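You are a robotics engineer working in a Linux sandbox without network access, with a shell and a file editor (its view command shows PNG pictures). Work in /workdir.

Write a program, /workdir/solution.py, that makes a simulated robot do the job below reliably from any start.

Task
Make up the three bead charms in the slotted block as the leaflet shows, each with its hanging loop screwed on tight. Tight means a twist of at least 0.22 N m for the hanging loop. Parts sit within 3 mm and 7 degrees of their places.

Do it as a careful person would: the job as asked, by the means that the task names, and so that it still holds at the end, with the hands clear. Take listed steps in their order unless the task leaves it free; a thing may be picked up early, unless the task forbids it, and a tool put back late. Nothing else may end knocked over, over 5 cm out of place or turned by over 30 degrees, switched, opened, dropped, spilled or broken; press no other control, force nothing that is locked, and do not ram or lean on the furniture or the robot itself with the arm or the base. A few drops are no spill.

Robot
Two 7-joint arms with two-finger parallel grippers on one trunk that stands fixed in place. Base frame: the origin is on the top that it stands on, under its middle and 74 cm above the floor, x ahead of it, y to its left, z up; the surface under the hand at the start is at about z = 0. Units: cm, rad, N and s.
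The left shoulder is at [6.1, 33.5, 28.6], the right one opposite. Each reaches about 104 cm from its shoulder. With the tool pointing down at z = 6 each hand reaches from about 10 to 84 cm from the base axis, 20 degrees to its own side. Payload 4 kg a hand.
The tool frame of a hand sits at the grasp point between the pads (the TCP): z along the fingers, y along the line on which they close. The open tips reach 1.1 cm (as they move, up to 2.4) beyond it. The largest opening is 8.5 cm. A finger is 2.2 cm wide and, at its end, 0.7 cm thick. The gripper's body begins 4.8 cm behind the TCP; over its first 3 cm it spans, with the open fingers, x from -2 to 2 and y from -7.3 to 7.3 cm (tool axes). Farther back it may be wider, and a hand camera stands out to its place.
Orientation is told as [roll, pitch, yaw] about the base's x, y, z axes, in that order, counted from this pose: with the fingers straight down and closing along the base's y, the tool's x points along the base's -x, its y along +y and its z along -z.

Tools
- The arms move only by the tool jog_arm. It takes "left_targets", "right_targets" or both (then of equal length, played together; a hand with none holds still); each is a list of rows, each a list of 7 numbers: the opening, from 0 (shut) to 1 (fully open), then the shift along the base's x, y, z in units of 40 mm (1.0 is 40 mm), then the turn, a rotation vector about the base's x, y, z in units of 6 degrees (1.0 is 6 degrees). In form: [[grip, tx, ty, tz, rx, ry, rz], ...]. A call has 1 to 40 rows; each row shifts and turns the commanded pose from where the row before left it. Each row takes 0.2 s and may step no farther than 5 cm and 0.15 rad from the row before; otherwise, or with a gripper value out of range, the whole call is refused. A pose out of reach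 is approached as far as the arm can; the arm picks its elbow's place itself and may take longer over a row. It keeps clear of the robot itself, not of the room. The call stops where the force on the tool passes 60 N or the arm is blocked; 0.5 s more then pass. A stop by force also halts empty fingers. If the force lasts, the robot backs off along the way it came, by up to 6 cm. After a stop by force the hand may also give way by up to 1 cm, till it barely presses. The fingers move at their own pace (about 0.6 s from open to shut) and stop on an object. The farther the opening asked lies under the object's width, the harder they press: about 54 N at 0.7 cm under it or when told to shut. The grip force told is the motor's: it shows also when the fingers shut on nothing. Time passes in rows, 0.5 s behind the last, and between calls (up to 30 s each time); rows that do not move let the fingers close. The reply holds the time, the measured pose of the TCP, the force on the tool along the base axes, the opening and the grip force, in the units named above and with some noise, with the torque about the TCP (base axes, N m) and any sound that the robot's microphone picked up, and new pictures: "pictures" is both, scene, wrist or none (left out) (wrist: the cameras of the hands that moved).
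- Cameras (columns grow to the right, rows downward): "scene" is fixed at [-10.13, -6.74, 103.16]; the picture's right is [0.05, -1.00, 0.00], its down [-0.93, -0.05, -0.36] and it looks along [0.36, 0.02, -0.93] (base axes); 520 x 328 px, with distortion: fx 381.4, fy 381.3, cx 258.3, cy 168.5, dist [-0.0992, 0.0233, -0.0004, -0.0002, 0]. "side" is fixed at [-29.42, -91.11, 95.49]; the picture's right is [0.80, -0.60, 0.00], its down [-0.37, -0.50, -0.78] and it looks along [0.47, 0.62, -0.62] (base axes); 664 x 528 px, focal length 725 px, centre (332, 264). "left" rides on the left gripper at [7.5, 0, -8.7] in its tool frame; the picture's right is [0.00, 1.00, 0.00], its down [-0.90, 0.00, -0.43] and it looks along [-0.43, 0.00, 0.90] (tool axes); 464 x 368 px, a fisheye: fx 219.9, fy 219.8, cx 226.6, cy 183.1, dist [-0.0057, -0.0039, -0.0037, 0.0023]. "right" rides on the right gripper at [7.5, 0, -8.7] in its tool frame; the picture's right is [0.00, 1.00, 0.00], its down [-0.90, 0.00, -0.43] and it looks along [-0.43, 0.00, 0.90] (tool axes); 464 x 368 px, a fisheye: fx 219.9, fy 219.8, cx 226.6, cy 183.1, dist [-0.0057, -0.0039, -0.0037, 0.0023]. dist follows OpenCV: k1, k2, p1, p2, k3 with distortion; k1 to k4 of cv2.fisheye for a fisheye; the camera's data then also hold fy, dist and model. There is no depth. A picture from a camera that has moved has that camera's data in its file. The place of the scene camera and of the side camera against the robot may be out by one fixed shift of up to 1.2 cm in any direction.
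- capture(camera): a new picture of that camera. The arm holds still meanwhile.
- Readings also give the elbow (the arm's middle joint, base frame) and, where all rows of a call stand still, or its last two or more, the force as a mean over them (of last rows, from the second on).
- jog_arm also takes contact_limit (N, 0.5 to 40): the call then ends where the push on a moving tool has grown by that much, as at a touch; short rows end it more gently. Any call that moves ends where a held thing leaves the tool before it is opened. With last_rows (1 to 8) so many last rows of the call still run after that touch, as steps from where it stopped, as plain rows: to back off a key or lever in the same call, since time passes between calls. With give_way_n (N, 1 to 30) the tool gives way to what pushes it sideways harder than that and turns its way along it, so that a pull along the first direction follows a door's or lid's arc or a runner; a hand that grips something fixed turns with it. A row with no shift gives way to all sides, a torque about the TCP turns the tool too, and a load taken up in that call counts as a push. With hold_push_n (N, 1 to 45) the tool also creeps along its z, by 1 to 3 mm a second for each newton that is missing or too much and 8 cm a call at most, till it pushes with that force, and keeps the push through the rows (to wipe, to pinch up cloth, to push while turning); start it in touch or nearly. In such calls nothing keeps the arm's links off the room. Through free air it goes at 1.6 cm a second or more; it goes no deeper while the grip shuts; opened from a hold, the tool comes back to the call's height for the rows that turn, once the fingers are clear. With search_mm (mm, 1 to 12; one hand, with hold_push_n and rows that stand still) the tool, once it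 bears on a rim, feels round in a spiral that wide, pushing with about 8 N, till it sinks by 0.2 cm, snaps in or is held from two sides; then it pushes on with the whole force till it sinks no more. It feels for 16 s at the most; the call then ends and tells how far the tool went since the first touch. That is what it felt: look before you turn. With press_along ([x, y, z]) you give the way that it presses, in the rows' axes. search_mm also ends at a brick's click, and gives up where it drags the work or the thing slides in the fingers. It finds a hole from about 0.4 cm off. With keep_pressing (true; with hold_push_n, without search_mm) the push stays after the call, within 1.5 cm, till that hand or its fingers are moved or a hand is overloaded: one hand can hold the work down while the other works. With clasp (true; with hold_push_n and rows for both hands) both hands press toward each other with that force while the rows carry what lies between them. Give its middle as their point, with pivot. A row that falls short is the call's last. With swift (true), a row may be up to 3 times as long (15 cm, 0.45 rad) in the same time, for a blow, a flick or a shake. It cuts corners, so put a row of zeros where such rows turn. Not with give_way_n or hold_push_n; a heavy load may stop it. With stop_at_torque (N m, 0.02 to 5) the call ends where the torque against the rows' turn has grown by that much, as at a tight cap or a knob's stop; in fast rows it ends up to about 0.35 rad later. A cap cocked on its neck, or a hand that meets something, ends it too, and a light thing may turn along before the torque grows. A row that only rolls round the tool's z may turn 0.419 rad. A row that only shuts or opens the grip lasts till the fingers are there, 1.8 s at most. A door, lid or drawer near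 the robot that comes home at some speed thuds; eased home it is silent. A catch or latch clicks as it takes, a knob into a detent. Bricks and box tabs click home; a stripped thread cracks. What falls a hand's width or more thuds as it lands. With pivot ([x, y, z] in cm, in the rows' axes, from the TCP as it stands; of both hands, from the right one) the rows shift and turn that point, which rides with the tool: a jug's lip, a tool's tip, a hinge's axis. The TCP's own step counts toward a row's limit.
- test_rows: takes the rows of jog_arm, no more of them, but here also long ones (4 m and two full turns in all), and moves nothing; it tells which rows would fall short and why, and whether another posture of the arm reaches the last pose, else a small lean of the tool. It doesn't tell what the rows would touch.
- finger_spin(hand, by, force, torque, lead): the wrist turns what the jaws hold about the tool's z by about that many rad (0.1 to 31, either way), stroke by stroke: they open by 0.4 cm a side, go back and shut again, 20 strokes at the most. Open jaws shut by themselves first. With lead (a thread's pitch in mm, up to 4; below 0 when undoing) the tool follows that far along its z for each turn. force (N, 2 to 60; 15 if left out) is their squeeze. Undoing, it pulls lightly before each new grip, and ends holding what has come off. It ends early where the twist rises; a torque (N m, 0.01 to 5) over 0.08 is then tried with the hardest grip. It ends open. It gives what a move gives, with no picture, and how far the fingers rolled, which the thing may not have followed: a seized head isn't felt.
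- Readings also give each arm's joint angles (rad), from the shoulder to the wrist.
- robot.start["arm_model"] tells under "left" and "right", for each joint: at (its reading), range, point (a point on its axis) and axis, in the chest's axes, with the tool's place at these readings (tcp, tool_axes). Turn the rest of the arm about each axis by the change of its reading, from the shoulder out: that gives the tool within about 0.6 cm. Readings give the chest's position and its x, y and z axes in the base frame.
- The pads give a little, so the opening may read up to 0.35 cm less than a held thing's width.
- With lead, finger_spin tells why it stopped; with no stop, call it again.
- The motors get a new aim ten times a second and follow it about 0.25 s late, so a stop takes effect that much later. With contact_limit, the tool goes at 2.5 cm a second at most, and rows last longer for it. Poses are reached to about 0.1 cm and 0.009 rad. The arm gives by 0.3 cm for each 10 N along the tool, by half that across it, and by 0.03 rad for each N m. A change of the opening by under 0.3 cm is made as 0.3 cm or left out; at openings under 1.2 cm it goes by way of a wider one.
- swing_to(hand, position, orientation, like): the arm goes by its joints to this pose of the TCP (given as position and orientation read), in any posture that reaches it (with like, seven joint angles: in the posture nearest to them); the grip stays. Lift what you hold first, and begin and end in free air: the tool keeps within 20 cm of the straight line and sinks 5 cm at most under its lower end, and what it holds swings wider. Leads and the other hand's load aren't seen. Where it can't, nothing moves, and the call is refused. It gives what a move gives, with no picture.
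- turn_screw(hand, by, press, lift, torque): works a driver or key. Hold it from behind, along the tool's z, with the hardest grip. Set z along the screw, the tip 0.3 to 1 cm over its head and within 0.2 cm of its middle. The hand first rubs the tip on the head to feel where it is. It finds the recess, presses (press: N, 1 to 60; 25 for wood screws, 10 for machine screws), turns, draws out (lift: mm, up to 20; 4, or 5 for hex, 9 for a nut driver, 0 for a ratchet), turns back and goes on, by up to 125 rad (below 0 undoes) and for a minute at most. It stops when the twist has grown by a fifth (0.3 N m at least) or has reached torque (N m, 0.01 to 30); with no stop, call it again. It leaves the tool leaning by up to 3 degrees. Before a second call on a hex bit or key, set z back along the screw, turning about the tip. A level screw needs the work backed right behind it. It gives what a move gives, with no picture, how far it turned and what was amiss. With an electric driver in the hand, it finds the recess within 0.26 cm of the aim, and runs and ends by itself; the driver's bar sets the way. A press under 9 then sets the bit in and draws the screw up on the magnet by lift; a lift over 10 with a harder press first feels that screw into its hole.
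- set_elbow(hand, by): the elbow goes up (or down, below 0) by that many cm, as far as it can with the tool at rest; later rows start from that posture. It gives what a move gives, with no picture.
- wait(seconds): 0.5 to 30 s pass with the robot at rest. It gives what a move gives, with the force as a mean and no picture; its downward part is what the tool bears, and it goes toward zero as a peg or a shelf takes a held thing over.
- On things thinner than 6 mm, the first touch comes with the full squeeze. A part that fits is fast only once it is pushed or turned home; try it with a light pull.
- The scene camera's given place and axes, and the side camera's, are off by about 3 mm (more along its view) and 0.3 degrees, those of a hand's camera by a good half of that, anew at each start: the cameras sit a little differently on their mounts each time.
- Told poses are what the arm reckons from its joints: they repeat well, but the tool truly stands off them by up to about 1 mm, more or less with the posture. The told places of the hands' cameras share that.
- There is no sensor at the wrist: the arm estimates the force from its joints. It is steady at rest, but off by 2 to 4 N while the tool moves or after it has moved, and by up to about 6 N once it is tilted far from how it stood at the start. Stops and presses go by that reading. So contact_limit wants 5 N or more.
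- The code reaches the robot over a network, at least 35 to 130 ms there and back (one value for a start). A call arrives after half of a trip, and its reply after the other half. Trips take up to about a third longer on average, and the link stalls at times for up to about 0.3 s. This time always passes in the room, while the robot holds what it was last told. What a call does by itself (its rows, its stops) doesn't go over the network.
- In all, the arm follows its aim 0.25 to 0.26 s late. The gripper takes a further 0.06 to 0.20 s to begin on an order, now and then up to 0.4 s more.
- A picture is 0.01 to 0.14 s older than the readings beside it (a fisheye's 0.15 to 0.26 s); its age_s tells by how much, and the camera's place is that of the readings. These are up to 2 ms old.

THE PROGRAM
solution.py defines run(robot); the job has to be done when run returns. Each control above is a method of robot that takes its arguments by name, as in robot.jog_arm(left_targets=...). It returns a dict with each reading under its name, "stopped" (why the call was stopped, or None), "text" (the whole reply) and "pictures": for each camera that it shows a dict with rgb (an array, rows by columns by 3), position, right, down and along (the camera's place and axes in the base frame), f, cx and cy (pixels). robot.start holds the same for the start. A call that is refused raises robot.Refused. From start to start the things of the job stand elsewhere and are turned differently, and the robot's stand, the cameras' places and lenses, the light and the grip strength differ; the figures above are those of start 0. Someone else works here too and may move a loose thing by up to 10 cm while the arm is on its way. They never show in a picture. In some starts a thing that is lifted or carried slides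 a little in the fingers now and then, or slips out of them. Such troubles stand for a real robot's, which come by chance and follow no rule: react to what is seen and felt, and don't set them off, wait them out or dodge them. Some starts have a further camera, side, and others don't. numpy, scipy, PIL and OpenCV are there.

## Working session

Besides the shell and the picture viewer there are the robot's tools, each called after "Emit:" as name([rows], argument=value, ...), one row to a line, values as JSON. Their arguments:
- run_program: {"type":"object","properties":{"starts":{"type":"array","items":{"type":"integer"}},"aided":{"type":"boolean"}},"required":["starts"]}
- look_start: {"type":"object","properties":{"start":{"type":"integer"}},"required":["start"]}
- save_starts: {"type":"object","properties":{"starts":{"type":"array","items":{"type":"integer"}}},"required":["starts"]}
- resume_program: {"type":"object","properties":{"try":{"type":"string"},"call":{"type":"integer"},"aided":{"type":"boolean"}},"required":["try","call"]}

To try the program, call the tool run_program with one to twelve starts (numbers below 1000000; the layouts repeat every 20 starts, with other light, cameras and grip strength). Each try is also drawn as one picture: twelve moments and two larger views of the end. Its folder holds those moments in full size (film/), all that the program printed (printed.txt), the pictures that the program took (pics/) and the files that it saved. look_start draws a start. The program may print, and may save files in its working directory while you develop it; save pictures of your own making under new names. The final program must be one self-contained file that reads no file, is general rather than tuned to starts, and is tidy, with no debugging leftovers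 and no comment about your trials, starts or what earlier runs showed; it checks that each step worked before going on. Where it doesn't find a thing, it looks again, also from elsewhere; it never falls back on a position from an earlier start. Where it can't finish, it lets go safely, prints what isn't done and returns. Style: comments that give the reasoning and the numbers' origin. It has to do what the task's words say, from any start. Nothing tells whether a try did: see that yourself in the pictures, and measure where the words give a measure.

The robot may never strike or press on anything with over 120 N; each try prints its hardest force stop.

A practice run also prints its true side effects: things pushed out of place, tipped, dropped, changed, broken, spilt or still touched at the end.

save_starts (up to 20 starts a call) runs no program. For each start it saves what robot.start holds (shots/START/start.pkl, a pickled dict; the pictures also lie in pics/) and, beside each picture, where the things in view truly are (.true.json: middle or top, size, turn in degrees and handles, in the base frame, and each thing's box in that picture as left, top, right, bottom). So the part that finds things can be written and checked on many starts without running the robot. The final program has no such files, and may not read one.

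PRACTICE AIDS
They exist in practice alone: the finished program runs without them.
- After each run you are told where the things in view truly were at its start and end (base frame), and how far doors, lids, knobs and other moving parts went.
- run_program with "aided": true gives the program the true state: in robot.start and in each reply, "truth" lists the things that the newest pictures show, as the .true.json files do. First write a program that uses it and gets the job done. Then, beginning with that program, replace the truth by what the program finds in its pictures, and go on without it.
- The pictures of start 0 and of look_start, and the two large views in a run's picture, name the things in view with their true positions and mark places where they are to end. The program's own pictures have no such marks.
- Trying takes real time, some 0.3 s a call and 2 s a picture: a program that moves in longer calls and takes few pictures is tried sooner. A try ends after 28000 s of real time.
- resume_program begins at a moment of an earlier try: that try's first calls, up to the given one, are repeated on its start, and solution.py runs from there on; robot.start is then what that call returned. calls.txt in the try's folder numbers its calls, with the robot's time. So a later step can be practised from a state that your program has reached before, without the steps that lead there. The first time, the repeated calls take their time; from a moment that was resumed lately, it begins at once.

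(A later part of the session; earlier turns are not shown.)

Emit:
run_program(starts=[150,151,152,153,154,155,156,157,158,159,165,168])

```text
start 150: the program ran to its end; ended at 1668 s after 983 calls; force stops 0; side effects: none; picture: runs/046_start150/film.png
truly, at the start (base frame, cm): charm bar middle [35.4, 22.1, 2.2], turned -88.0 degrees; dark wooden bead middle [31.7, -32.6, 1.2], turned 160.0 degrees; confetti bead middle [26.2, -27.8, 1.8], turned -180.0 degrees; spacer disc middle [37.2, -37.4, 1.0], turned -160.0 degrees; confetti bead middle [26.2, -42.2, 1.8], turned -140.0 degrees; charm bar middle [35.5, 16.2, 2.2], turned -88.0 degrees; dark wooden bead middle [26.2, -37.4, 1.2], turned -150.0 degrees; confetti bead middle [37.2, -32.6, 1.8], turned -130.0 degrees; spacer disc middle [31.7, -27.8, 1.0], turned -110.0 degrees; confetti bead middle [31.7, -42.2, 1.8], turned -90.0 degrees; charm bar middle [35.7, 10.4, 2.2], turned -88.0 degrees; dark wooden bead middle [37.2, -42.2, 1.2], turned -100.0 degrees; confetti bead middle [31.7, -37.4, 1.8], turned -80.0 degrees; spacer disc middle [26.2, -32.6, 1.0], turned -60.0 degrees; confetti bead middle [37.2, -27.8, 1.8], turned -40.0 degrees; hanging loop middle [26.7, 21.8, 1.9], turned -63.0 degrees
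truly, at the end (base frame, cm): charm bar middle [32.7, -2.5, 6.3], turned -92.0 degrees; dark wooden bead middle [32.6, -2.4, 4.5], turned -148.0 degrees; confetti bead middle [32.6, -2.4, 6.4], turned -172.0 degrees; spacer disc middle [32.7, -15.4, 8.1], turned -75.0 degrees; confetti bead middle [32.6, -2.4, 9.8], turned -41.0 degrees; charm bar middle [32.7, -9.0, 6.3], turned -93.0 degrees; dark wooden bead middle [32.7, -8.9, 4.5], turned -86.0 degrees; confetti bead middle [32.7, -8.9, 6.4], turned -144.0 degrees; spacer disc middle [32.7, -8.9, 8.1], turned -123.0 degrees; confetti bead middle [32.7, -8.9, 9.8], turned 6.0 degrees; charm bar middle [32.7, -15.5, 6.3], turned -92.0 degrees; dark wooden bead middle [32.7, -15.5, 4.5], turned -19.0 degrees; confetti bead middle [32.7, -15.4, 6.4], turned -34.0 degrees; spacer disc middle [32.6, -2.5, 8.1], turned -11.0 degrees; confetti bead middle [32.7, -15.5, 9.8], turned -74.0 degrees; hanging loop middle [32.7, -9.0, 12.6], turned -93.0 degrees
All three charms are made up, with their loops screwed on tight.

start 151: the program ran to its end; ended at 1841 s after 984 calls; force stops 0; side effects: none; picture: runs/046_start151/film.png
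truly, at the start (base frame, cm): charm bar middle [30.7, 33.8, 2.2], turned -85.0 degrees; dark wooden bead middle [27.2, -23.1, 1.2], turned 160.0 degrees; confetti bead middle [21.7, -18.3, 1.8], turned -180.0 degrees; spacer disc middle [32.7, -27.8, 1.0], turned -160.0 degrees; confetti bead middle [21.7, -32.7, 1.8], turned -140.0 degrees; charm bar middle [31.3, 28.0, 2.2], turned -85.0 degrees; dark wooden bead middle [21.7, -27.9, 1.2], turned -150.0 degrees; confetti bead middle [32.7, -23.0, 1.8], turned -130.0 degrees; spacer disc middle [27.2, -18.3, 1.0], turned -110.0 degrees; confetti bead middle [27.2, -32.7, 1.8], turned -90.0 degrees; charm bar middle [31.8, 22.1, 2.2], turned -85.0 degrees; dark wooden bead middle [32.7, -32.6, 1.2], turned -100.0 degrees; confetti bead middle [27.2, -27.9, 1.8], turned -80.0 degrees; spacer disc middle [21.7, -23.1, 1.0], turned -60.0 degrees; confetti bead middle [32.7, -18.2, 1.8], turned -40.0 degrees; hanging loop middle [22.1, 32.9, 1.9], turned -60.0 degrees
truly, at the end (base frame, cm): charm bar middle [27.7, 7.5, 6.3], turned -93.0 degrees; dark wooden bead middle [27.7, 7.6, 4.5], turned -177.0 degrees; confetti bead middle [27.7, 7.5, 6.4], turned 158.0 degrees; spacer disc middle [27.7, 1.1, 8.1], turned -122.0 degrees; confetti bead middle [27.7, 7.6, 9.8], turned -43.0 degrees; charm bar middle [27.7, 1.1, 6.3], turned -93.0 degrees; dark wooden bead middle [27.7, 1.1, 4.5], turned -124.0 degrees; confetti bead middle [27.7, 1.1, 6.4], turned -123.0 degrees; spacer disc middle [27.7, -5.5, 8.1], turned -113.0 degrees; confetti bead middle [27.7, 1.1, 9.8], turned 17.0 degrees; charm bar middle [27.7, -5.5, 6.3], turned -93.0 degrees; dark wooden bead middle [27.6, -5.5, 4.5], turned -95.0 degrees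; confetti bead middle [27.7, -5.6, 6.4], turned -43.0 degrees; spacer disc middle [27.7, 7.6, 8.1], turned -33.0 degrees; confetti bead middle [27.7, -5.5, 9.8], turned -54.0 degrees; hanging loop middle [27.7, -5.6, 12.6], turned -93.0 degrees
All three charms are made up, with their loops screwed on tight.

start 152: the program ran to its end; ended at 1826 s after 992 calls; force stops 0; side effects: none; picture: runs/046_start152/film.png
truly, at the start (base frame, cm): charm bar middle [32.4, 32.4, 2.2], turned -97.0 degrees; dark wooden bead middle [26.7, -22.6, 1.2], turned 160.0 degrees; confetti bead middle [21.2, -17.8, 1.8], turned -180.0 degrees; spacer disc middle [32.2, -27.4, 1.0], turned -160.0 degrees; confetti bead middle [20.3, -41.5, 1.3], turned 20.0 degrees; charm bar middle [31.7, 26.6, 2.2], turned -97.0 degrees; dark wooden bead middle [21.2, -27.4, 1.2], turned -150.0 degrees; confetti bead middle [32.2, -22.6, 1.8], turned -130.0 degrees; spacer disc middle [26.7, -17.8, 1.0], turned -110.0 degrees; confetti bead middle [26.7, -32.2, 1.8], turned -90.0 degrees; charm bar middle [31.0, 20.7, 2.2], turned -97.0 degrees; dark wooden bead middle [32.2, -32.2, 1.2], turned -100.0 degrees; confetti bead middle [26.7, -27.4, 1.8], turned -80.0 degrees; spacer disc middle [21.2, -22.6, 1.0], turned -60.0 degrees; confetti bead middle [32.2, -17.8, 1.8], turned -40.0 degrees; hanging loop middle [23.8, 33.4, 1.9], turned -72.0 degrees
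truly, at the end (base frame, cm): charm bar middle [27.7, 7.6, 6.3], turned -92.0 degrees; dark wooden bead middle [27.7, 7.6, 4.5], turned -175.0 degrees; confetti bead middle [27.7, 7.5, 6.4], turned 159.0 degrees; spacer disc middle [27.7, -5.4, 8.1], turned -163.0 degrees; confetti bead middle [27.7, 7.6, 9.8], turned 109.0 degrees; charm bar middle [27.7, 1.0, 6.3], turned -92.0 degrees; dark wooden bead middle [27.6, 1.0, 4.5], turned -119.0 degrees; confetti bead middle [27.7, 1.0, 6.4], turned -122.0 degrees; spacer disc middle [27.7, 1.0, 8.1], turned -101.0 degrees; confetti bead middle [27.7, 1.0, 9.8], turned 19.0 degrees; charm bar middle [27.7, -5.5, 6.3], turned -92.0 degrees; dark wooden bead middle [27.7, -5.5, 4.5], turned -100.0 degrees; confetti bead middle [27.7, -5.5, 6.4], turned -54.0 degrees; spacer disc middle [27.7, 7.6, 8.1], turned -31.0 degrees; confetti bead middle [27.7, -5.5, 9.8], turned -54.0 degrees; hanging loop middle [27.7, -5.5, 12.6], turned -92.0 degrees
All three charms are made up, with their loops screwed on tight.

start 153: the program ran to its end; ended at 1804 s after 986 calls; force stops 0; side effects: none; picture: runs/046_start153/film.png
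truly, at the start (base frame, cm): charm bar middle [32.3, 36.1, 2.2], turned -97.0 degrees; dark wooden bead middle [26.7, -17.6, 1.2], turned 160.0 degrees; confetti bead middle [21.2, -12.8, 1.8], turned -180.0 degrees; spacer disc middle [32.2, -22.4, 1.0], turned -160.0 degrees; confetti bead middle [21.2, -27.2, 1.8], turned -140.0 degrees; charm bar middle [31.6, 30.3, 2.2], turned -97.0 degrees; dark wooden bead middle [21.2, -22.4, 1.2], turned -150.0 degrees; confetti bead middle [32.2, -17.6, 1.8], turned -130.0 degrees; spacer disc middle [26.7, -12.8, 1.0], turned -110.0 degrees; confetti bead middle [26.7, -27.2, 1.8], turned -90.0 degrees; charm bar middle [30.9, 24.5, 2.2], turned -97.0 degrees; dark wooden bead middle [32.2, -27.2, 1.2], turned -100.0 degrees; confetti bead middle [26.7, -22.4, 1.8], turned -80.0 degrees; spacer disc middle [21.2, -17.6, 1.0], turned -60.0 degrees; confetti bead middle [32.2, -12.8, 1.8], turned -40.0 degrees; hanging loop middle [23.7, 37.1, 1.9], turned -72.0 degrees
truly, at the end (base frame, cm): charm bar middle [27.7, 12.5, 6.3], turned -92.0 degrees; dark wooden bead middle [27.6, 12.5, 4.5], turned 178.0 degrees; confetti bead middle [27.7, 12.5, 6.4], turned 176.0 degrees; spacer disc middle [27.7, -0.6, 8.1], turned -151.0 degrees; confetti bead middle [27.7, 12.5, 9.8], turned -163.0 degrees; charm bar middle [27.7, 6.0, 6.3], turned -93.0 degrees; dark wooden bead middle [27.7, 6.1, 4.5], turned -134.0 degrees; confetti bead middle [27.7, 6.1, 6.4], turned -123.0 degrees; spacer disc middle [27.7, 6.1, 8.1], turned -103.0 degrees; confetti bead middle [27.7, 6.0, 9.8], turned 17.0 degrees; charm bar middle [27.7, -0.5, 6.3], turned -93.0 degrees; dark wooden bead middle [27.7, -0.6, 4.5], turned -108.0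 degrees; confetti bead middle [27.8, -0.6, 6.4], turned -41.0 degrees; spacer disc middle [27.7, 12.5, 8.1], turned -55.0 degrees; confetti bead middle [27.8, -0.6, 9.8], turned -41.0 degrees; hanging loop middle [27.7, 6.0, 12.6], turned -93.0 degrees
All three charms are made up, with their loops screwed on tight.

start 154: the program ran to its end; ended at 1967 s after 1042 calls; force stops 0; side effects: none; picture: runs/046_start154/film.png
truly, at the start (base frame, cm): charm bar middle [31.5, 21.5, 2.2], turned -87.0 degrees; dark wooden bead middle [26.7, -32.6, 1.2], turned 160.0 degrees; confetti bead middle [21.2, -27.8, 1.8], turned -180.0 degrees; spacer disc middle [32.2, -37.4, 1.0], turned -160.0 degrees; confetti bead middle [21.2, -42.2, 1.8], turned -140.0 degrees; charm bar middle [31.9, 15.6, 2.2], turned -87.0 degrees; dark wooden bead middle [22.1, -55.7, 0.7], turned -40.0 degrees; confetti bead middle [32.2, -32.6, 1.8], turned -130.0 degrees; spacer disc middle [26.7, -27.8, 1.0], turned -110.0 degrees; confetti bead middle [26.7, -42.2, 1.8], turned -90.0 degrees; charm bar middle [32.2, 9.8, 2.2], turned -87.0 degrees; dark wooden bead middle [32.2, -42.2, 1.2], turned -100.0 degrees; confetti bead middle [26.7, -37.4, 1.8], turned -80.0 degrees; spacer disc middle [21.2, -32.6, 1.0], turned -60.0 degrees; confetti bead middle [32.2, -27.8, 1.8], turned -40.0 degrees; hanging loop middle [22.9, 20.9, 1.9], turned -62.0 degrees
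truly, at the end (base frame, cm): charm bar middle [27.7, -2.5, 6.3], turned -93.0 degrees; dark wooden bead middle [27.7, -2.5, 4.5], turned -151.0 degrees; confetti bead middle [27.7, -2.6, 6.4], turned 137.0 degrees; spacer disc middle [27.7, -15.4, 8.1], turned -74.0 degrees; confetti bead middle [27.7, -2.5, 9.8], turned -24.0 degrees; charm bar middle [27.7, -9.0, 6.3], turned -93.0 degrees; dark wooden bead middle [27.7, -15.4, 4.5], turned 49.0 degrees; confetti bead middle [27.7, -8.9, 6.4], turned -132.0 degrees; spacer disc middle [27.7, -8.9, 8.1], turned -102.0 degrees; confetti bead middle [27.7, -8.9, 9.8], turned 9.0 degrees; charm bar middle [27.7, -15.5, 6.3], turned -93.0 degrees; dark wooden bead middle [27.7, -9.0, 4.5], turned -5.0 degrees; confetti bead middle [27.7, -15.4, 6.4], turned -23.0 degrees; spacer disc middle [27.7, -2.5, 8.1], turned -12.0 degrees; confetti bead middle [27.7, -15.5, 9.8], turned -55.0 degrees; hanging loop middle [27.7, -9.1, 12.6], turned -93.0 degrees
All three charms are made up, with their loops screwed on tight.

start 155: the program ran to its end; ended at 1732 s after 996 calls; force stops 0; side effects: none; picture: runs/046_start155/film.png
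truly, at the start (base frame, cm): charm bar middle [36.6, 34.7, 2.2], turned -87.0 degrees; dark wooden bead middle [31.7, -22.6, 1.2], turned 160.0 degrees; confetti bead middle [26.2, -17.8, 1.8], turned -180.0 degrees; spacer disc middle [37.2, -27.4, 1.0], turned -160.0 degrees; confetti bead middle [27.0, -32.2, 1.8], turned -4.0 degrees; charm bar middle [36.8, 28.9, 2.2], turned -87.0 degrees; dark wooden bead middle [24.0, -43.0, 0.7], turned 129.0 degrees; confetti bead middle [37.2, -22.6, 1.8], turned -130.0 degrees; spacer disc middle [31.7, -17.8, 1.0], turned -110.0 degrees; confetti bead middle [31.7, -32.2, 1.8], turned -90.0 degrees; charm bar middle [37.1, 23.1, 2.2], turned -87.0 degrees; dark wooden bead middle [37.2, -32.2, 1.2], turned -100.0 degrees; confetti bead middle [31.7, -27.4, 1.8], turned -80.0 degrees; spacer disc middle [26.2, -22.6, 1.0], turned -60.0 degrees; confetti bead middle [37.2, -17.8, 1.8], turned -40.0 degrees; hanging loop middle [27.9, 34.3, 1.9], turned -62.0 degrees
truly, at the end (base frame, cm): charm bar middle [32.7, 1.0, 6.3], turned -93.0 degrees; dark wooden bead middle [32.8, 7.5, 4.5], turned -158.0 degrees; confetti bead middle [32.7, 7.5, 6.4], turned 179.0 degrees; spacer disc middle [32.6, -5.6, 8.1], turned -165.0 degrees; confetti bead middle [32.8, 7.4, 9.8], turned 109.0 degrees; charm bar middle [32.7, 7.5, 6.3], turned -89.0 degrees; dark wooden bead middle [32.6, -5.5, 4.5], turned 117.0 degrees; confetti bead middle [32.8, 1.0, 6.4], turned -133.0 degrees; spacer disc middle [32.7, 0.9, 8.1], turned -114.0 degrees; confetti bead middle [32.7, 0.9, 9.8], turned -103.0 degrees; charm bar middle [32.7, -5.5, 6.3], turned -93.0 degrees; dark wooden bead middle [32.7, 0.9, 4.5], turned -109.0 degrees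; confetti bead middle [32.6, -5.6, 6.4], turned -45.0 degrees; spacer disc middle [32.7, 7.5, 8.1], turned -30.0 degrees; confetti bead middle [32.6, -5.6, 9.8], turned -55.0 degrees; hanging loop middle [32.7, -5.6, 12.6], turned -94.0 degrees
All three charms are made up, with their loops screwed on tight.

start 156: the program ran to its end; ended at 1786 s after 980 calls; force stops 0; side effects: none; picture: runs/046_start156/film.png
truly, at the start (base frame, cm): charm bar middle [30.0, 33.2, 2.2], turned -84.0 degrees; dark wooden bead middle [26.7, -22.6, 1.2], turned 160.0 degrees; confetti bead middle [21.2, -17.8, 1.8], turned -180.0 degrees; spacer disc middle [32.2, -27.4, 1.0], turned -160.0 degrees; confetti bead middle [21.2, -32.2, 1.8], turned -140.0 degrees; charm bar middle [30.6, 27.4, 2.2], turned -84.0 degrees; dark wooden bead middle [21.2, -27.4, 1.2], turned -150.0 degrees; confetti bead middle [32.2, -22.6, 1.8], turned -130.0 degrees; spacer disc middle [26.7, -17.8, 1.0], turned -110.0 degrees; confetti bead middle [26.7, -32.2, 1.8], turned -90.0 degrees; charm bar middle [31.1, 21.6, 2.2], turned -84.0 degrees; dark wooden bead middle [32.2, -32.2, 1.2], turned -100.0 degrees; confetti bead middle [26.7, -27.4, 1.8], turned -80.0 degrees; spacer disc middle [21.2, -22.6, 1.0], turned -60.0 degrees; confetti bead middle [32.2, -17.8, 1.8], turned -40.0 degrees; hanging loop middle [21.4, 32.3, 1.9], turned -59.0 degrees
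truly, at the end (base frame, cm): charm bar middle [27.7, 7.5, 6.3], turned -93.0 degrees; dark wooden bead middle [27.7, 7.6, 4.5], turned -177.0 degrees; confetti bead middle [27.7, 7.6, 6.4], turned -177.0 degrees; spacer disc middle [27.7, -5.4, 8.1], turned -170.0 degrees; confetti bead middle [27.7, 7.6, 9.8], turned -44.0 degrees; charm bar middle [27.7, 1.0, 6.3], turned -93.0 degrees; dark wooden bead middle [27.7, 1.1, 4.5], turned -122.0 degrees; confetti bead middle [27.7, 1.0, 6.4], turned -123.0 degrees; spacer disc middle [27.7, 1.1, 8.1], turned -103.0 degrees; confetti bead middle [27.7, 1.1, 9.8], turned 18.0 degrees; charm bar middle [27.7, -5.5, 6.3], turned -92.0 degrees; dark wooden bead middle [27.7, -5.4, 4.5], turned -102.0 degrees; confetti bead middle [27.7, -5.4, 6.4], turned -57.0 degrees; spacer disc middle [27.7, 7.6, 8.1], turned -35.0 degrees; confetti bead middle [27.7, -5.4, 9.8], turned -58.0 degrees; hanging loop middle [27.7, 0.9, 12.6], turned -92.0 degrees
All three charms are made up, with their loops screwed on tight.

start 157: the program ran to its end; ended at 1841 s after 1009 calls; force stops 0; side effects: none; picture: runs/046_start157/film.png
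truly, at the start (base frame, cm): charm bar middle [31.1, 26.4, 2.2], turned -95.0 degrees; dark wooden bead middle [26.7, -27.6, 1.2], turned 160.0 degrees; confetti bead middle [21.2, -22.8, 1.8], turned -180.0 degrees; spacer disc middle [32.2, -32.4, 1.0], turned -160.0 degrees; confetti bead middle [22.0, -46.9, 1.3], turned -12.0 degrees; charm bar middle [30.6, 20.6, 2.2], turned -95.0 degrees; dark wooden bead middle [21.8, -34.5, 1.2], turned -28.0 degrees; confetti bead middle [32.2, -27.6, 1.8], turned -130.0 degrees; spacer disc middle [26.7, -22.8, 1.0], turned -110.0 degrees; confetti bead middle [26.7, -37.2, 1.8], turned -90.0 degrees; charm bar middle [30.1, 14.8, 2.2], turned -95.0 degrees; dark wooden bead middle [32.2, -37.2, 1.2], turned -100.0 degrees; confetti bead middle [26.7, -32.4, 1.8], turned -80.0 degrees; spacer disc middle [21.2, -27.6, 1.0], turned -60.0 degrees; confetti bead middle [32.2, -22.8, 1.8], turned -40.0 degrees; hanging loop middle [22.4, 27.0, 1.9], turned -70.0 degrees
truly, at the end (base frame, cm): charm bar middle [27.7, 2.6, 6.3], turned -92.0 degrees; dark wooden bead middle [27.7, 2.6, 4.5], turned -155.0 degrees; confetti bead middle [27.6, 2.6, 6.4], turned 148.0 degrees; spacer disc middle [27.7, -10.5, 8.1], turned -164.0 degrees; confetti bead middle [27.7, 2.6, 9.8], turned 90.0 degrees; charm bar middle [27.7, -4.0, 6.3], turned -93.0 degrees; dark wooden bead middle [27.6, -4.1, 4.5], turned 40.0 degrees; confetti bead middle [27.6, -4.1, 6.4], turned -140.0 degrees; spacer disc middle [27.6, -4.1, 8.1], turned -100.0 degrees; confetti bead middle [27.6, -4.0, 9.8], turned 4.0 degrees; charm bar middle [27.7, -10.5, 6.3], turned -93.0 degrees; dark wooden bead middle [27.7, -10.6, 4.5], turned -19.0 degrees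; confetti bead middle [27.7, -10.5, 6.4], turned -32.0 degrees; spacer disc middle [27.7, 2.6, 8.1], turned -20.0 degrees; confetti bead middle [27.7, -10.5, 9.8], turned -54.0 degrees; hanging loop middle [27.7, -4.1, 12.6], turned -92.0 degrees
All three charms are made up, with their loops screwed on tight.

start 158: the program ran to its end; ended at 1843 s after 1015 calls; force stops 0; side effects: none; picture: runs/046_start158/film.png
truly, at the start (base frame, cm): charm bar middle [31.4, 31.8, 2.2], turned -95.0 degrees; dark wooden bead middle [26.7, -22.6, 1.2], turned 160.0 degrees; confetti bead middle [21.2, -17.8, 1.8], turned -180.0 degrees; spacer disc middle [32.2, -27.4, 1.0], turned -160.0 degrees; confetti bead middle [21.2, -32.2, 1.8], turned -140.0 degrees; charm bar middle [30.8, 25.9, 2.2], turned -95.0 degrees; dark wooden bead middle [22.7, -39.7, 0.7], turned 10.0 degrees; confetti bead middle [32.2, -22.6, 1.8], turned -130.0 degrees; spacer disc middle [26.7, -17.8, 1.0], turned -110.0 degrees; confetti bead middle [26.7, -32.2, 1.8], turned -90.0 degrees; charm bar middle [30.3, 20.1, 2.2], turned -95.0 degrees; dark wooden bead middle [32.2, -32.2, 1.2], turned -100.0 degrees; confetti bead middle [26.7, -27.4, 1.8], turned -80.0 degrees; spacer disc middle [21.2, -22.6, 1.0], turned -60.0 degrees; confetti bead middle [32.2, -17.8, 1.8], turned -40.0 degrees; hanging loop middle [22.7, 32.5, 1.9], turned -70.0 degrees
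truly, at the end (base frame, cm): charm bar middle [27.7, 7.6, 6.3], turned -92.0 degrees; dark wooden bead middle [27.7, 7.5, 4.5], turned 176.0 degrees; confetti bead middle [27.7, 7.6, 6.4], turned 163.0 degrees; spacer disc middle [27.6, -5.5, 8.1], turned -162.0 degrees; confetti bead middle [27.7, 7.6, 9.8], turned -41.0 degrees; charm bar middle [27.7, 1.0, 6.3], turned -91.0 degrees; dark wooden bead middle [27.6, -5.5, 4.5], turned 1.0 degrees; confetti bead middle [27.7, 0.9, 6.4], turned -122.0 degrees; spacer disc middle [27.7, 0.9, 8.1], turned -102.0 degrees; confetti bead middle [27.7, 0.9, 9.8], turned 16.0 degrees; charm bar middle [27.7, -5.5, 6.3], turned -91.0 degrees; dark wooden bead middle [27.7, 0.9, 4.5], turned -110.0 degrees; confetti bead middle [27.6, -5.5, 6.4], turned -52.0 degrees; spacer disc middle [27.7, 7.6, 8.1], turned -30.0 degrees; confetti bead middle [27.6, -5.5, 9.8], turned -62.0 degrees; hanging loop middle [27.7, 0.9, 12.6], turned -92.0 degrees
All three charms are made up, with their loops screwed on tight.

start 159: the program ran to its end; ended at 1735 s after 1009 calls; force stops 0; side effects: none; picture: runs/046_start159/film.png
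truly, at the start (base frame, cm): charm bar middle [36.8, 36.4, 2.2], turned -86.0 degrees; dark wooden bead middle [32.9, -19.8, 1.2], turned 157.0 degrees; confetti bead middle [27.6, -14.8, 1.8], turned 177.0 degrees; spacer disc middle [38.2, -24.8, 1.0], turned -163.0 degrees; confetti bead middle [27.0, -29.1, 1.8], turned -143.0 degrees; charm bar middle [37.2, 30.5, 2.2], turned -86.0 degrees; dark wooden bead middle [25.7, -39.2, 0.7], turned 77.0 degrees; confetti bead middle [38.4, -20.0, 1.8], turned -133.0 degrees; spacer disc middle [33.1, -15.0, 1.0], turned -113.0 degrees; confetti bead middle [32.5, -29.4, 1.8], turned -93.0 degrees; charm bar middle [37.7, 24.7, 2.2], turned -86.0 degrees; dark wooden bead middle [38.0, -29.6, 1.2], turned -103.0 degrees; confetti bead middle [32.7, -24.6, 1.8], turned -83.0 degrees; spacer disc middle [27.4, -19.6, 1.0], turned -63.0 degrees; confetti bead middle [38.6, -15.2, 1.8], turned -43.0 degrees; hanging loop middle [28.2, 35.6, 1.9], turned -61.0 degrees
truly, at the end (base frame, cm): charm bar middle [32.7, 12.5, 6.3], turned -91.0 degrees; dark wooden bead middle [32.6, 12.4, 4.5], turned -179.0 degrees; confetti bead middle [32.7, 12.5, 6.4], turned -175.0 degrees; spacer disc middle [32.7, -0.5, 8.1], turned -163.0 degrees; confetti bead middle [32.7, 12.4, 9.8], turned -154.0 degrees; charm bar middle [32.7, 6.0, 6.3], turned -92.0 degrees; dark wooden bead middle [32.7, -0.5, 4.5], turned 46.0 degrees; confetti bead middle [32.7, 6.0, 6.4], turned -125.0 degrees; spacer disc middle [32.7, 12.4, 8.1], turned -105.0 degrees; confetti bead middle [32.7, 6.0, 9.8], turned -95.0 degrees; charm bar middle [32.7, -0.5, 6.3], turned -93.0 degrees; dark wooden bead middle [32.7, 5.9, 4.5], turned -107.0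 degrees; confetti bead middle [32.7, -0.5, 6.4], turned -50.0 degrees; spacer disc middle [32.7, 5.9, 8.1], turned -36.0 degrees; confetti bead middle [32.7, -0.5, 9.8], turned -133.0 degrees; hanging loop middle [32.7, 5.9, 12.6], turned -93.0 degrees
All three charms are made up, with their loops screwed on tight.

start 165: the program ran to its end; ended at 1894 s after 1014 calls; force stops 0; side effects: none; picture: runs/046_start165/film.png
truly, at the start (base frame, cm): charm bar middle [32.9, 32.8, 2.2], turned -99.0 degrees; dark wooden bead middle [27.1, -21.8, 1.2], turned 163.0 degrees; confetti bead middle [21.4, -17.2, 1.8], turned -177.0 degrees; spacer disc middle [32.8, -26.3, 1.0], turned -157.0 degrees; confetti bead middle [22.1, -31.6, 1.8], turned -137.0 degrees; charm bar middle [32.0, 27.1, 2.2], turned -99.0 degrees; dark wooden bead middle [21.0, -43.9, 0.7], turned 21.0 degrees; confetti bead middle [32.6, -21.5, 1.8], turned -127.0 degrees; spacer disc middle [26.9, -17.0, 1.0], turned -107.0 degrees; confetti bead middle [27.5, -31.3, 1.8], turned -87.0 degrees; charm bar middle [31.0, 21.3, 2.2], turned -99.0 degrees; dark wooden bead middle [33.0, -31.1, 1.2], turned -97.0 degrees; confetti bead middle [27.3, -26.6, 1.8], turned -77.0 degrees; spacer disc middle [21.6, -22.0, 1.0], turned -57.0 degrees; confetti bead middle [32.4, -16.7, 1.8], turned -37.0 degrees; hanging loop middle [24.4, 34.2, 1.9], turned -74.0 degrees
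truly, at the end (base frame, cm): charm bar middle [27.7, 7.5, 6.3], turned -93.0 degrees; dark wooden bead middle [27.7, 7.5, 4.5], turned -171.0 degrees; confetti bead middle [27.7, 7.5, 6.4], turned 161.0 degrees; spacer disc middle [27.6, 0.9, 8.1], turned -154.0 degrees; confetti bead middle [27.7, 7.5, 9.8], turned -40.0 degrees; charm bar middle [27.7, 1.0, 6.3], turned -93.0 degrees; dark wooden bead middle [27.7, -5.5, 4.5], turned 24.0 degrees; confetti bead middle [27.6, 0.9, 6.4], turned -121.0 degrees; spacer disc middle [27.7, -5.5, 8.1], turned -110.0 degrees; confetti bead middle [27.6, 1.0, 9.8], turned 5.0 degrees; charm bar middle [27.7, -5.5, 6.3], turned -93.0 degrees; dark wooden bead middle [27.6, 1.0, 4.5], turned -100.0 degrees; confetti bead middle [27.7, -5.5, 6.4], turned -51.0 degrees; spacer disc middle [27.7, 7.5, 8.1], turned -40.0 degrees; confetti bead middle [27.7, -5.5, 9.8], turned -50.0 degrees; hanging loop middle [27.7, -5.6, 12.6], turned -92.0 degrees
All three charms are made up, with their loops screwed on tight.

start 168: the program ran to its end; ended at 1769 s after 986 calls; force stops 0; side effects: none; picture: runs/046_start168/film.png
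truly, at the start (base frame, cm): charm bar middle [29.7, 40.6, 2.2], turned -91.0 degrees; dark wooden bead middle [27.6, -12.5, 1.2], turned 148.0 degrees; confetti bead middle [23.2, -6.6, 1.8], turned 168.0 degrees; spacer disc middle [31.9, -18.3, 1.0], turned -172.0 degrees; confetti bead middle [20.2, -20.7, 1.8], turned -152.0 degrees; charm bar middle [29.6, 34.8, 2.2], turned -91.0 degrees; dark wooden bead middle [21.2, -26.7, 0.7], turned 131.0 degrees; confetti bead middle [33.0, -13.7, 1.8], turned -142.0 degrees; spacer disc middle [28.6, -7.8, 1.0], turned -122.0 degrees; confetti bead middle [25.5, -21.9, 1.8], turned -102.0 degrees; charm bar middle [29.5, 28.9, 2.2], turned -91.0 degrees; dark wooden bead middle [30.9, -23.0, 1.2], turned -112.0 degrees; confetti bead middle [26.6, -17.2, 1.8], turned -92.0 degrees; spacer disc middle [22.2, -11.3, 1.0], turned -72.0 degrees; confetti bead middle [34.0, -9.0, 1.8], turned -52.0 degrees; hanging loop middle [21.0, 40.7, 1.9], turned -66.0 degrees
truly, at the end (base frame, cm): charm bar middle [27.7, 17.5, 6.3], turned -92.0 degrees; dark wooden bead middle [27.7, 17.5, 4.5], turned 169.0 degrees; confetti bead middle [27.7, 17.5, 6.4], turned 164.0 degrees; spacer disc middle [27.7, 4.4, 8.1], turned -165.0 degrees; confetti bead middle [27.6, 17.5, 9.8], turned -157.0 degrees; charm bar middle [27.7, 11.0, 6.3], turned -93.0 degrees; dark wooden bead middle [27.6, 4.5, 4.5], turned 31.0 degrees; confetti bead middle [27.6, 11.0, 6.4], turned -135.0 degrees; spacer disc middle [27.7, 11.0, 8.1], turned -114.0 degrees; confetti bead middle [27.7, 11.1, 9.8], turned -114.0 degrees; charm bar middle [27.7, 4.5, 6.3], turned -93.0 degrees; dark wooden bead middle [27.7, 11.0, 4.5], turned -83.0 degrees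; confetti bead middle [27.6, 4.4, 6.4], turned -75.0 degrees; spacer disc middle [27.7, 17.5, 8.1], turned -57.0 degrees; confetti bead middle [27.7, 4.5, 9.8], turned -43.0 degrees; hanging loop middle [27.7, 11.1, 12.6], turned 87.0 degrees
All three charms are made up, with their loops screwed on tight.
```

```bash
cd /workdir && md5sum solution.py sol_046.py && cat ends.py t59.py && python3 ends.py 046; python3 t59.py 046; ls runs/046_start150 | head -20
```

```text
9e552bfe4c09a16432ca3546920857dc  solution.py
9e552bfe4c09a16432ca3546920857dc  sol_046.py
# first and last film frame of each try of a run, overlaid: what has moved shows in colour
import sys,glob,numpy as np,cv2
from PIL import Image
from lib import save,grid
ims=[]
for d in [d for r in sys.argv[1:] for d in sorted(glob.glob(f'runs/{r}*'))]:
    f=sorted(glob.glob(d+'/film/*'));
    fr=[np.array(Image.open(x).convert('L')) for x in f]
    same=[a for a in fr if a.shape==fr[0].shape][:12]
    a,b=same[0],same[-1]; im=np.dstack([a,b,b]); im=cv2.resize(im,(400,int(400*a.shape[0]/a.shape[1])),interpolation=cv2.INTER_AREA)
    cv2.putText(im,d[5:],(4,14),0,.5,(255,255,0),1); ims.append(im)
save('a',grid(ims,4))
import glob,sys,json,numpy as np,cv2
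from PIL import Image
from lib import save,grid,gain
ims=[]
for d in sorted(glob.glob(f'runs/{sys.argv[1]}*')):
    f=sorted(glob.glob(d+'/pics/*_left.png'),key=lambda p:int(p.split('/')[-1].split('_')[0]))
    a=np.array(Image.open(f[-1]).convert('RGB'))[20:330,40:420]
    a=gain(a,110/np.median(a)); a=np.ascontiguousarray(a); cv2.putText(a,d[9:],(4,16),0,.55,(255,255,0),1); ims.append(a)
save('b',grid(ims,4))
calls.txt
film
film.png
pics
printed.txt
solution.py
```

View /workdir/v/a.png

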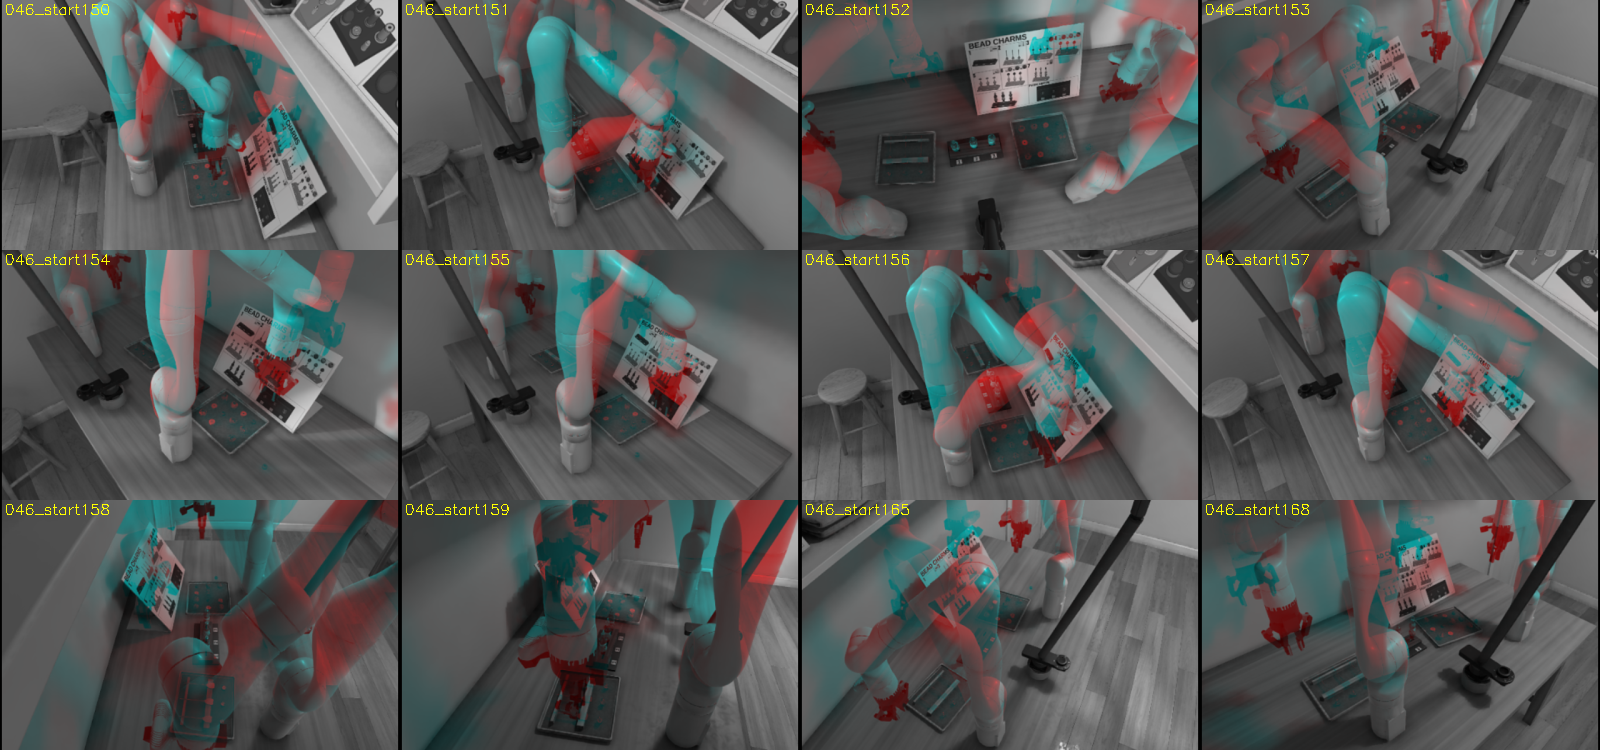

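View /workdir/v/b.png

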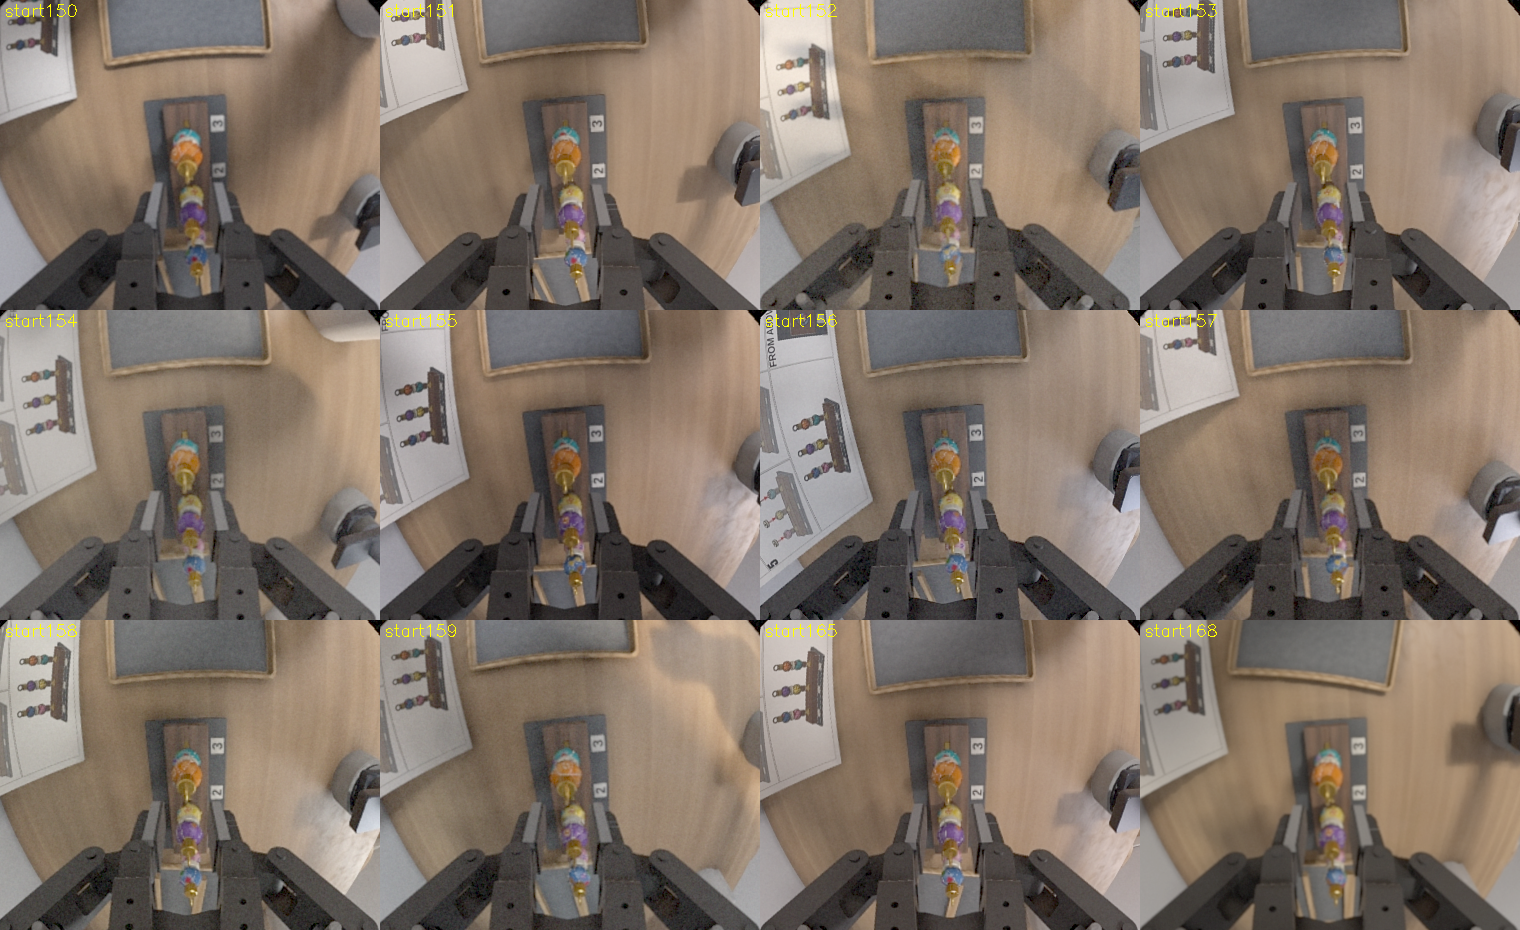

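```bash
cd /workdir && md5sum solution.py sol_046.py && wc -l solution.py && grep -n "open(\|imwrite\|truth\|pickle" solution.py | head
```

```text
9e552bfe4c09a16432ca3546920857dc  solution.py
9e552bfe4c09a16432ca3546920857dc  sol_046.py
1762 solution.py
```

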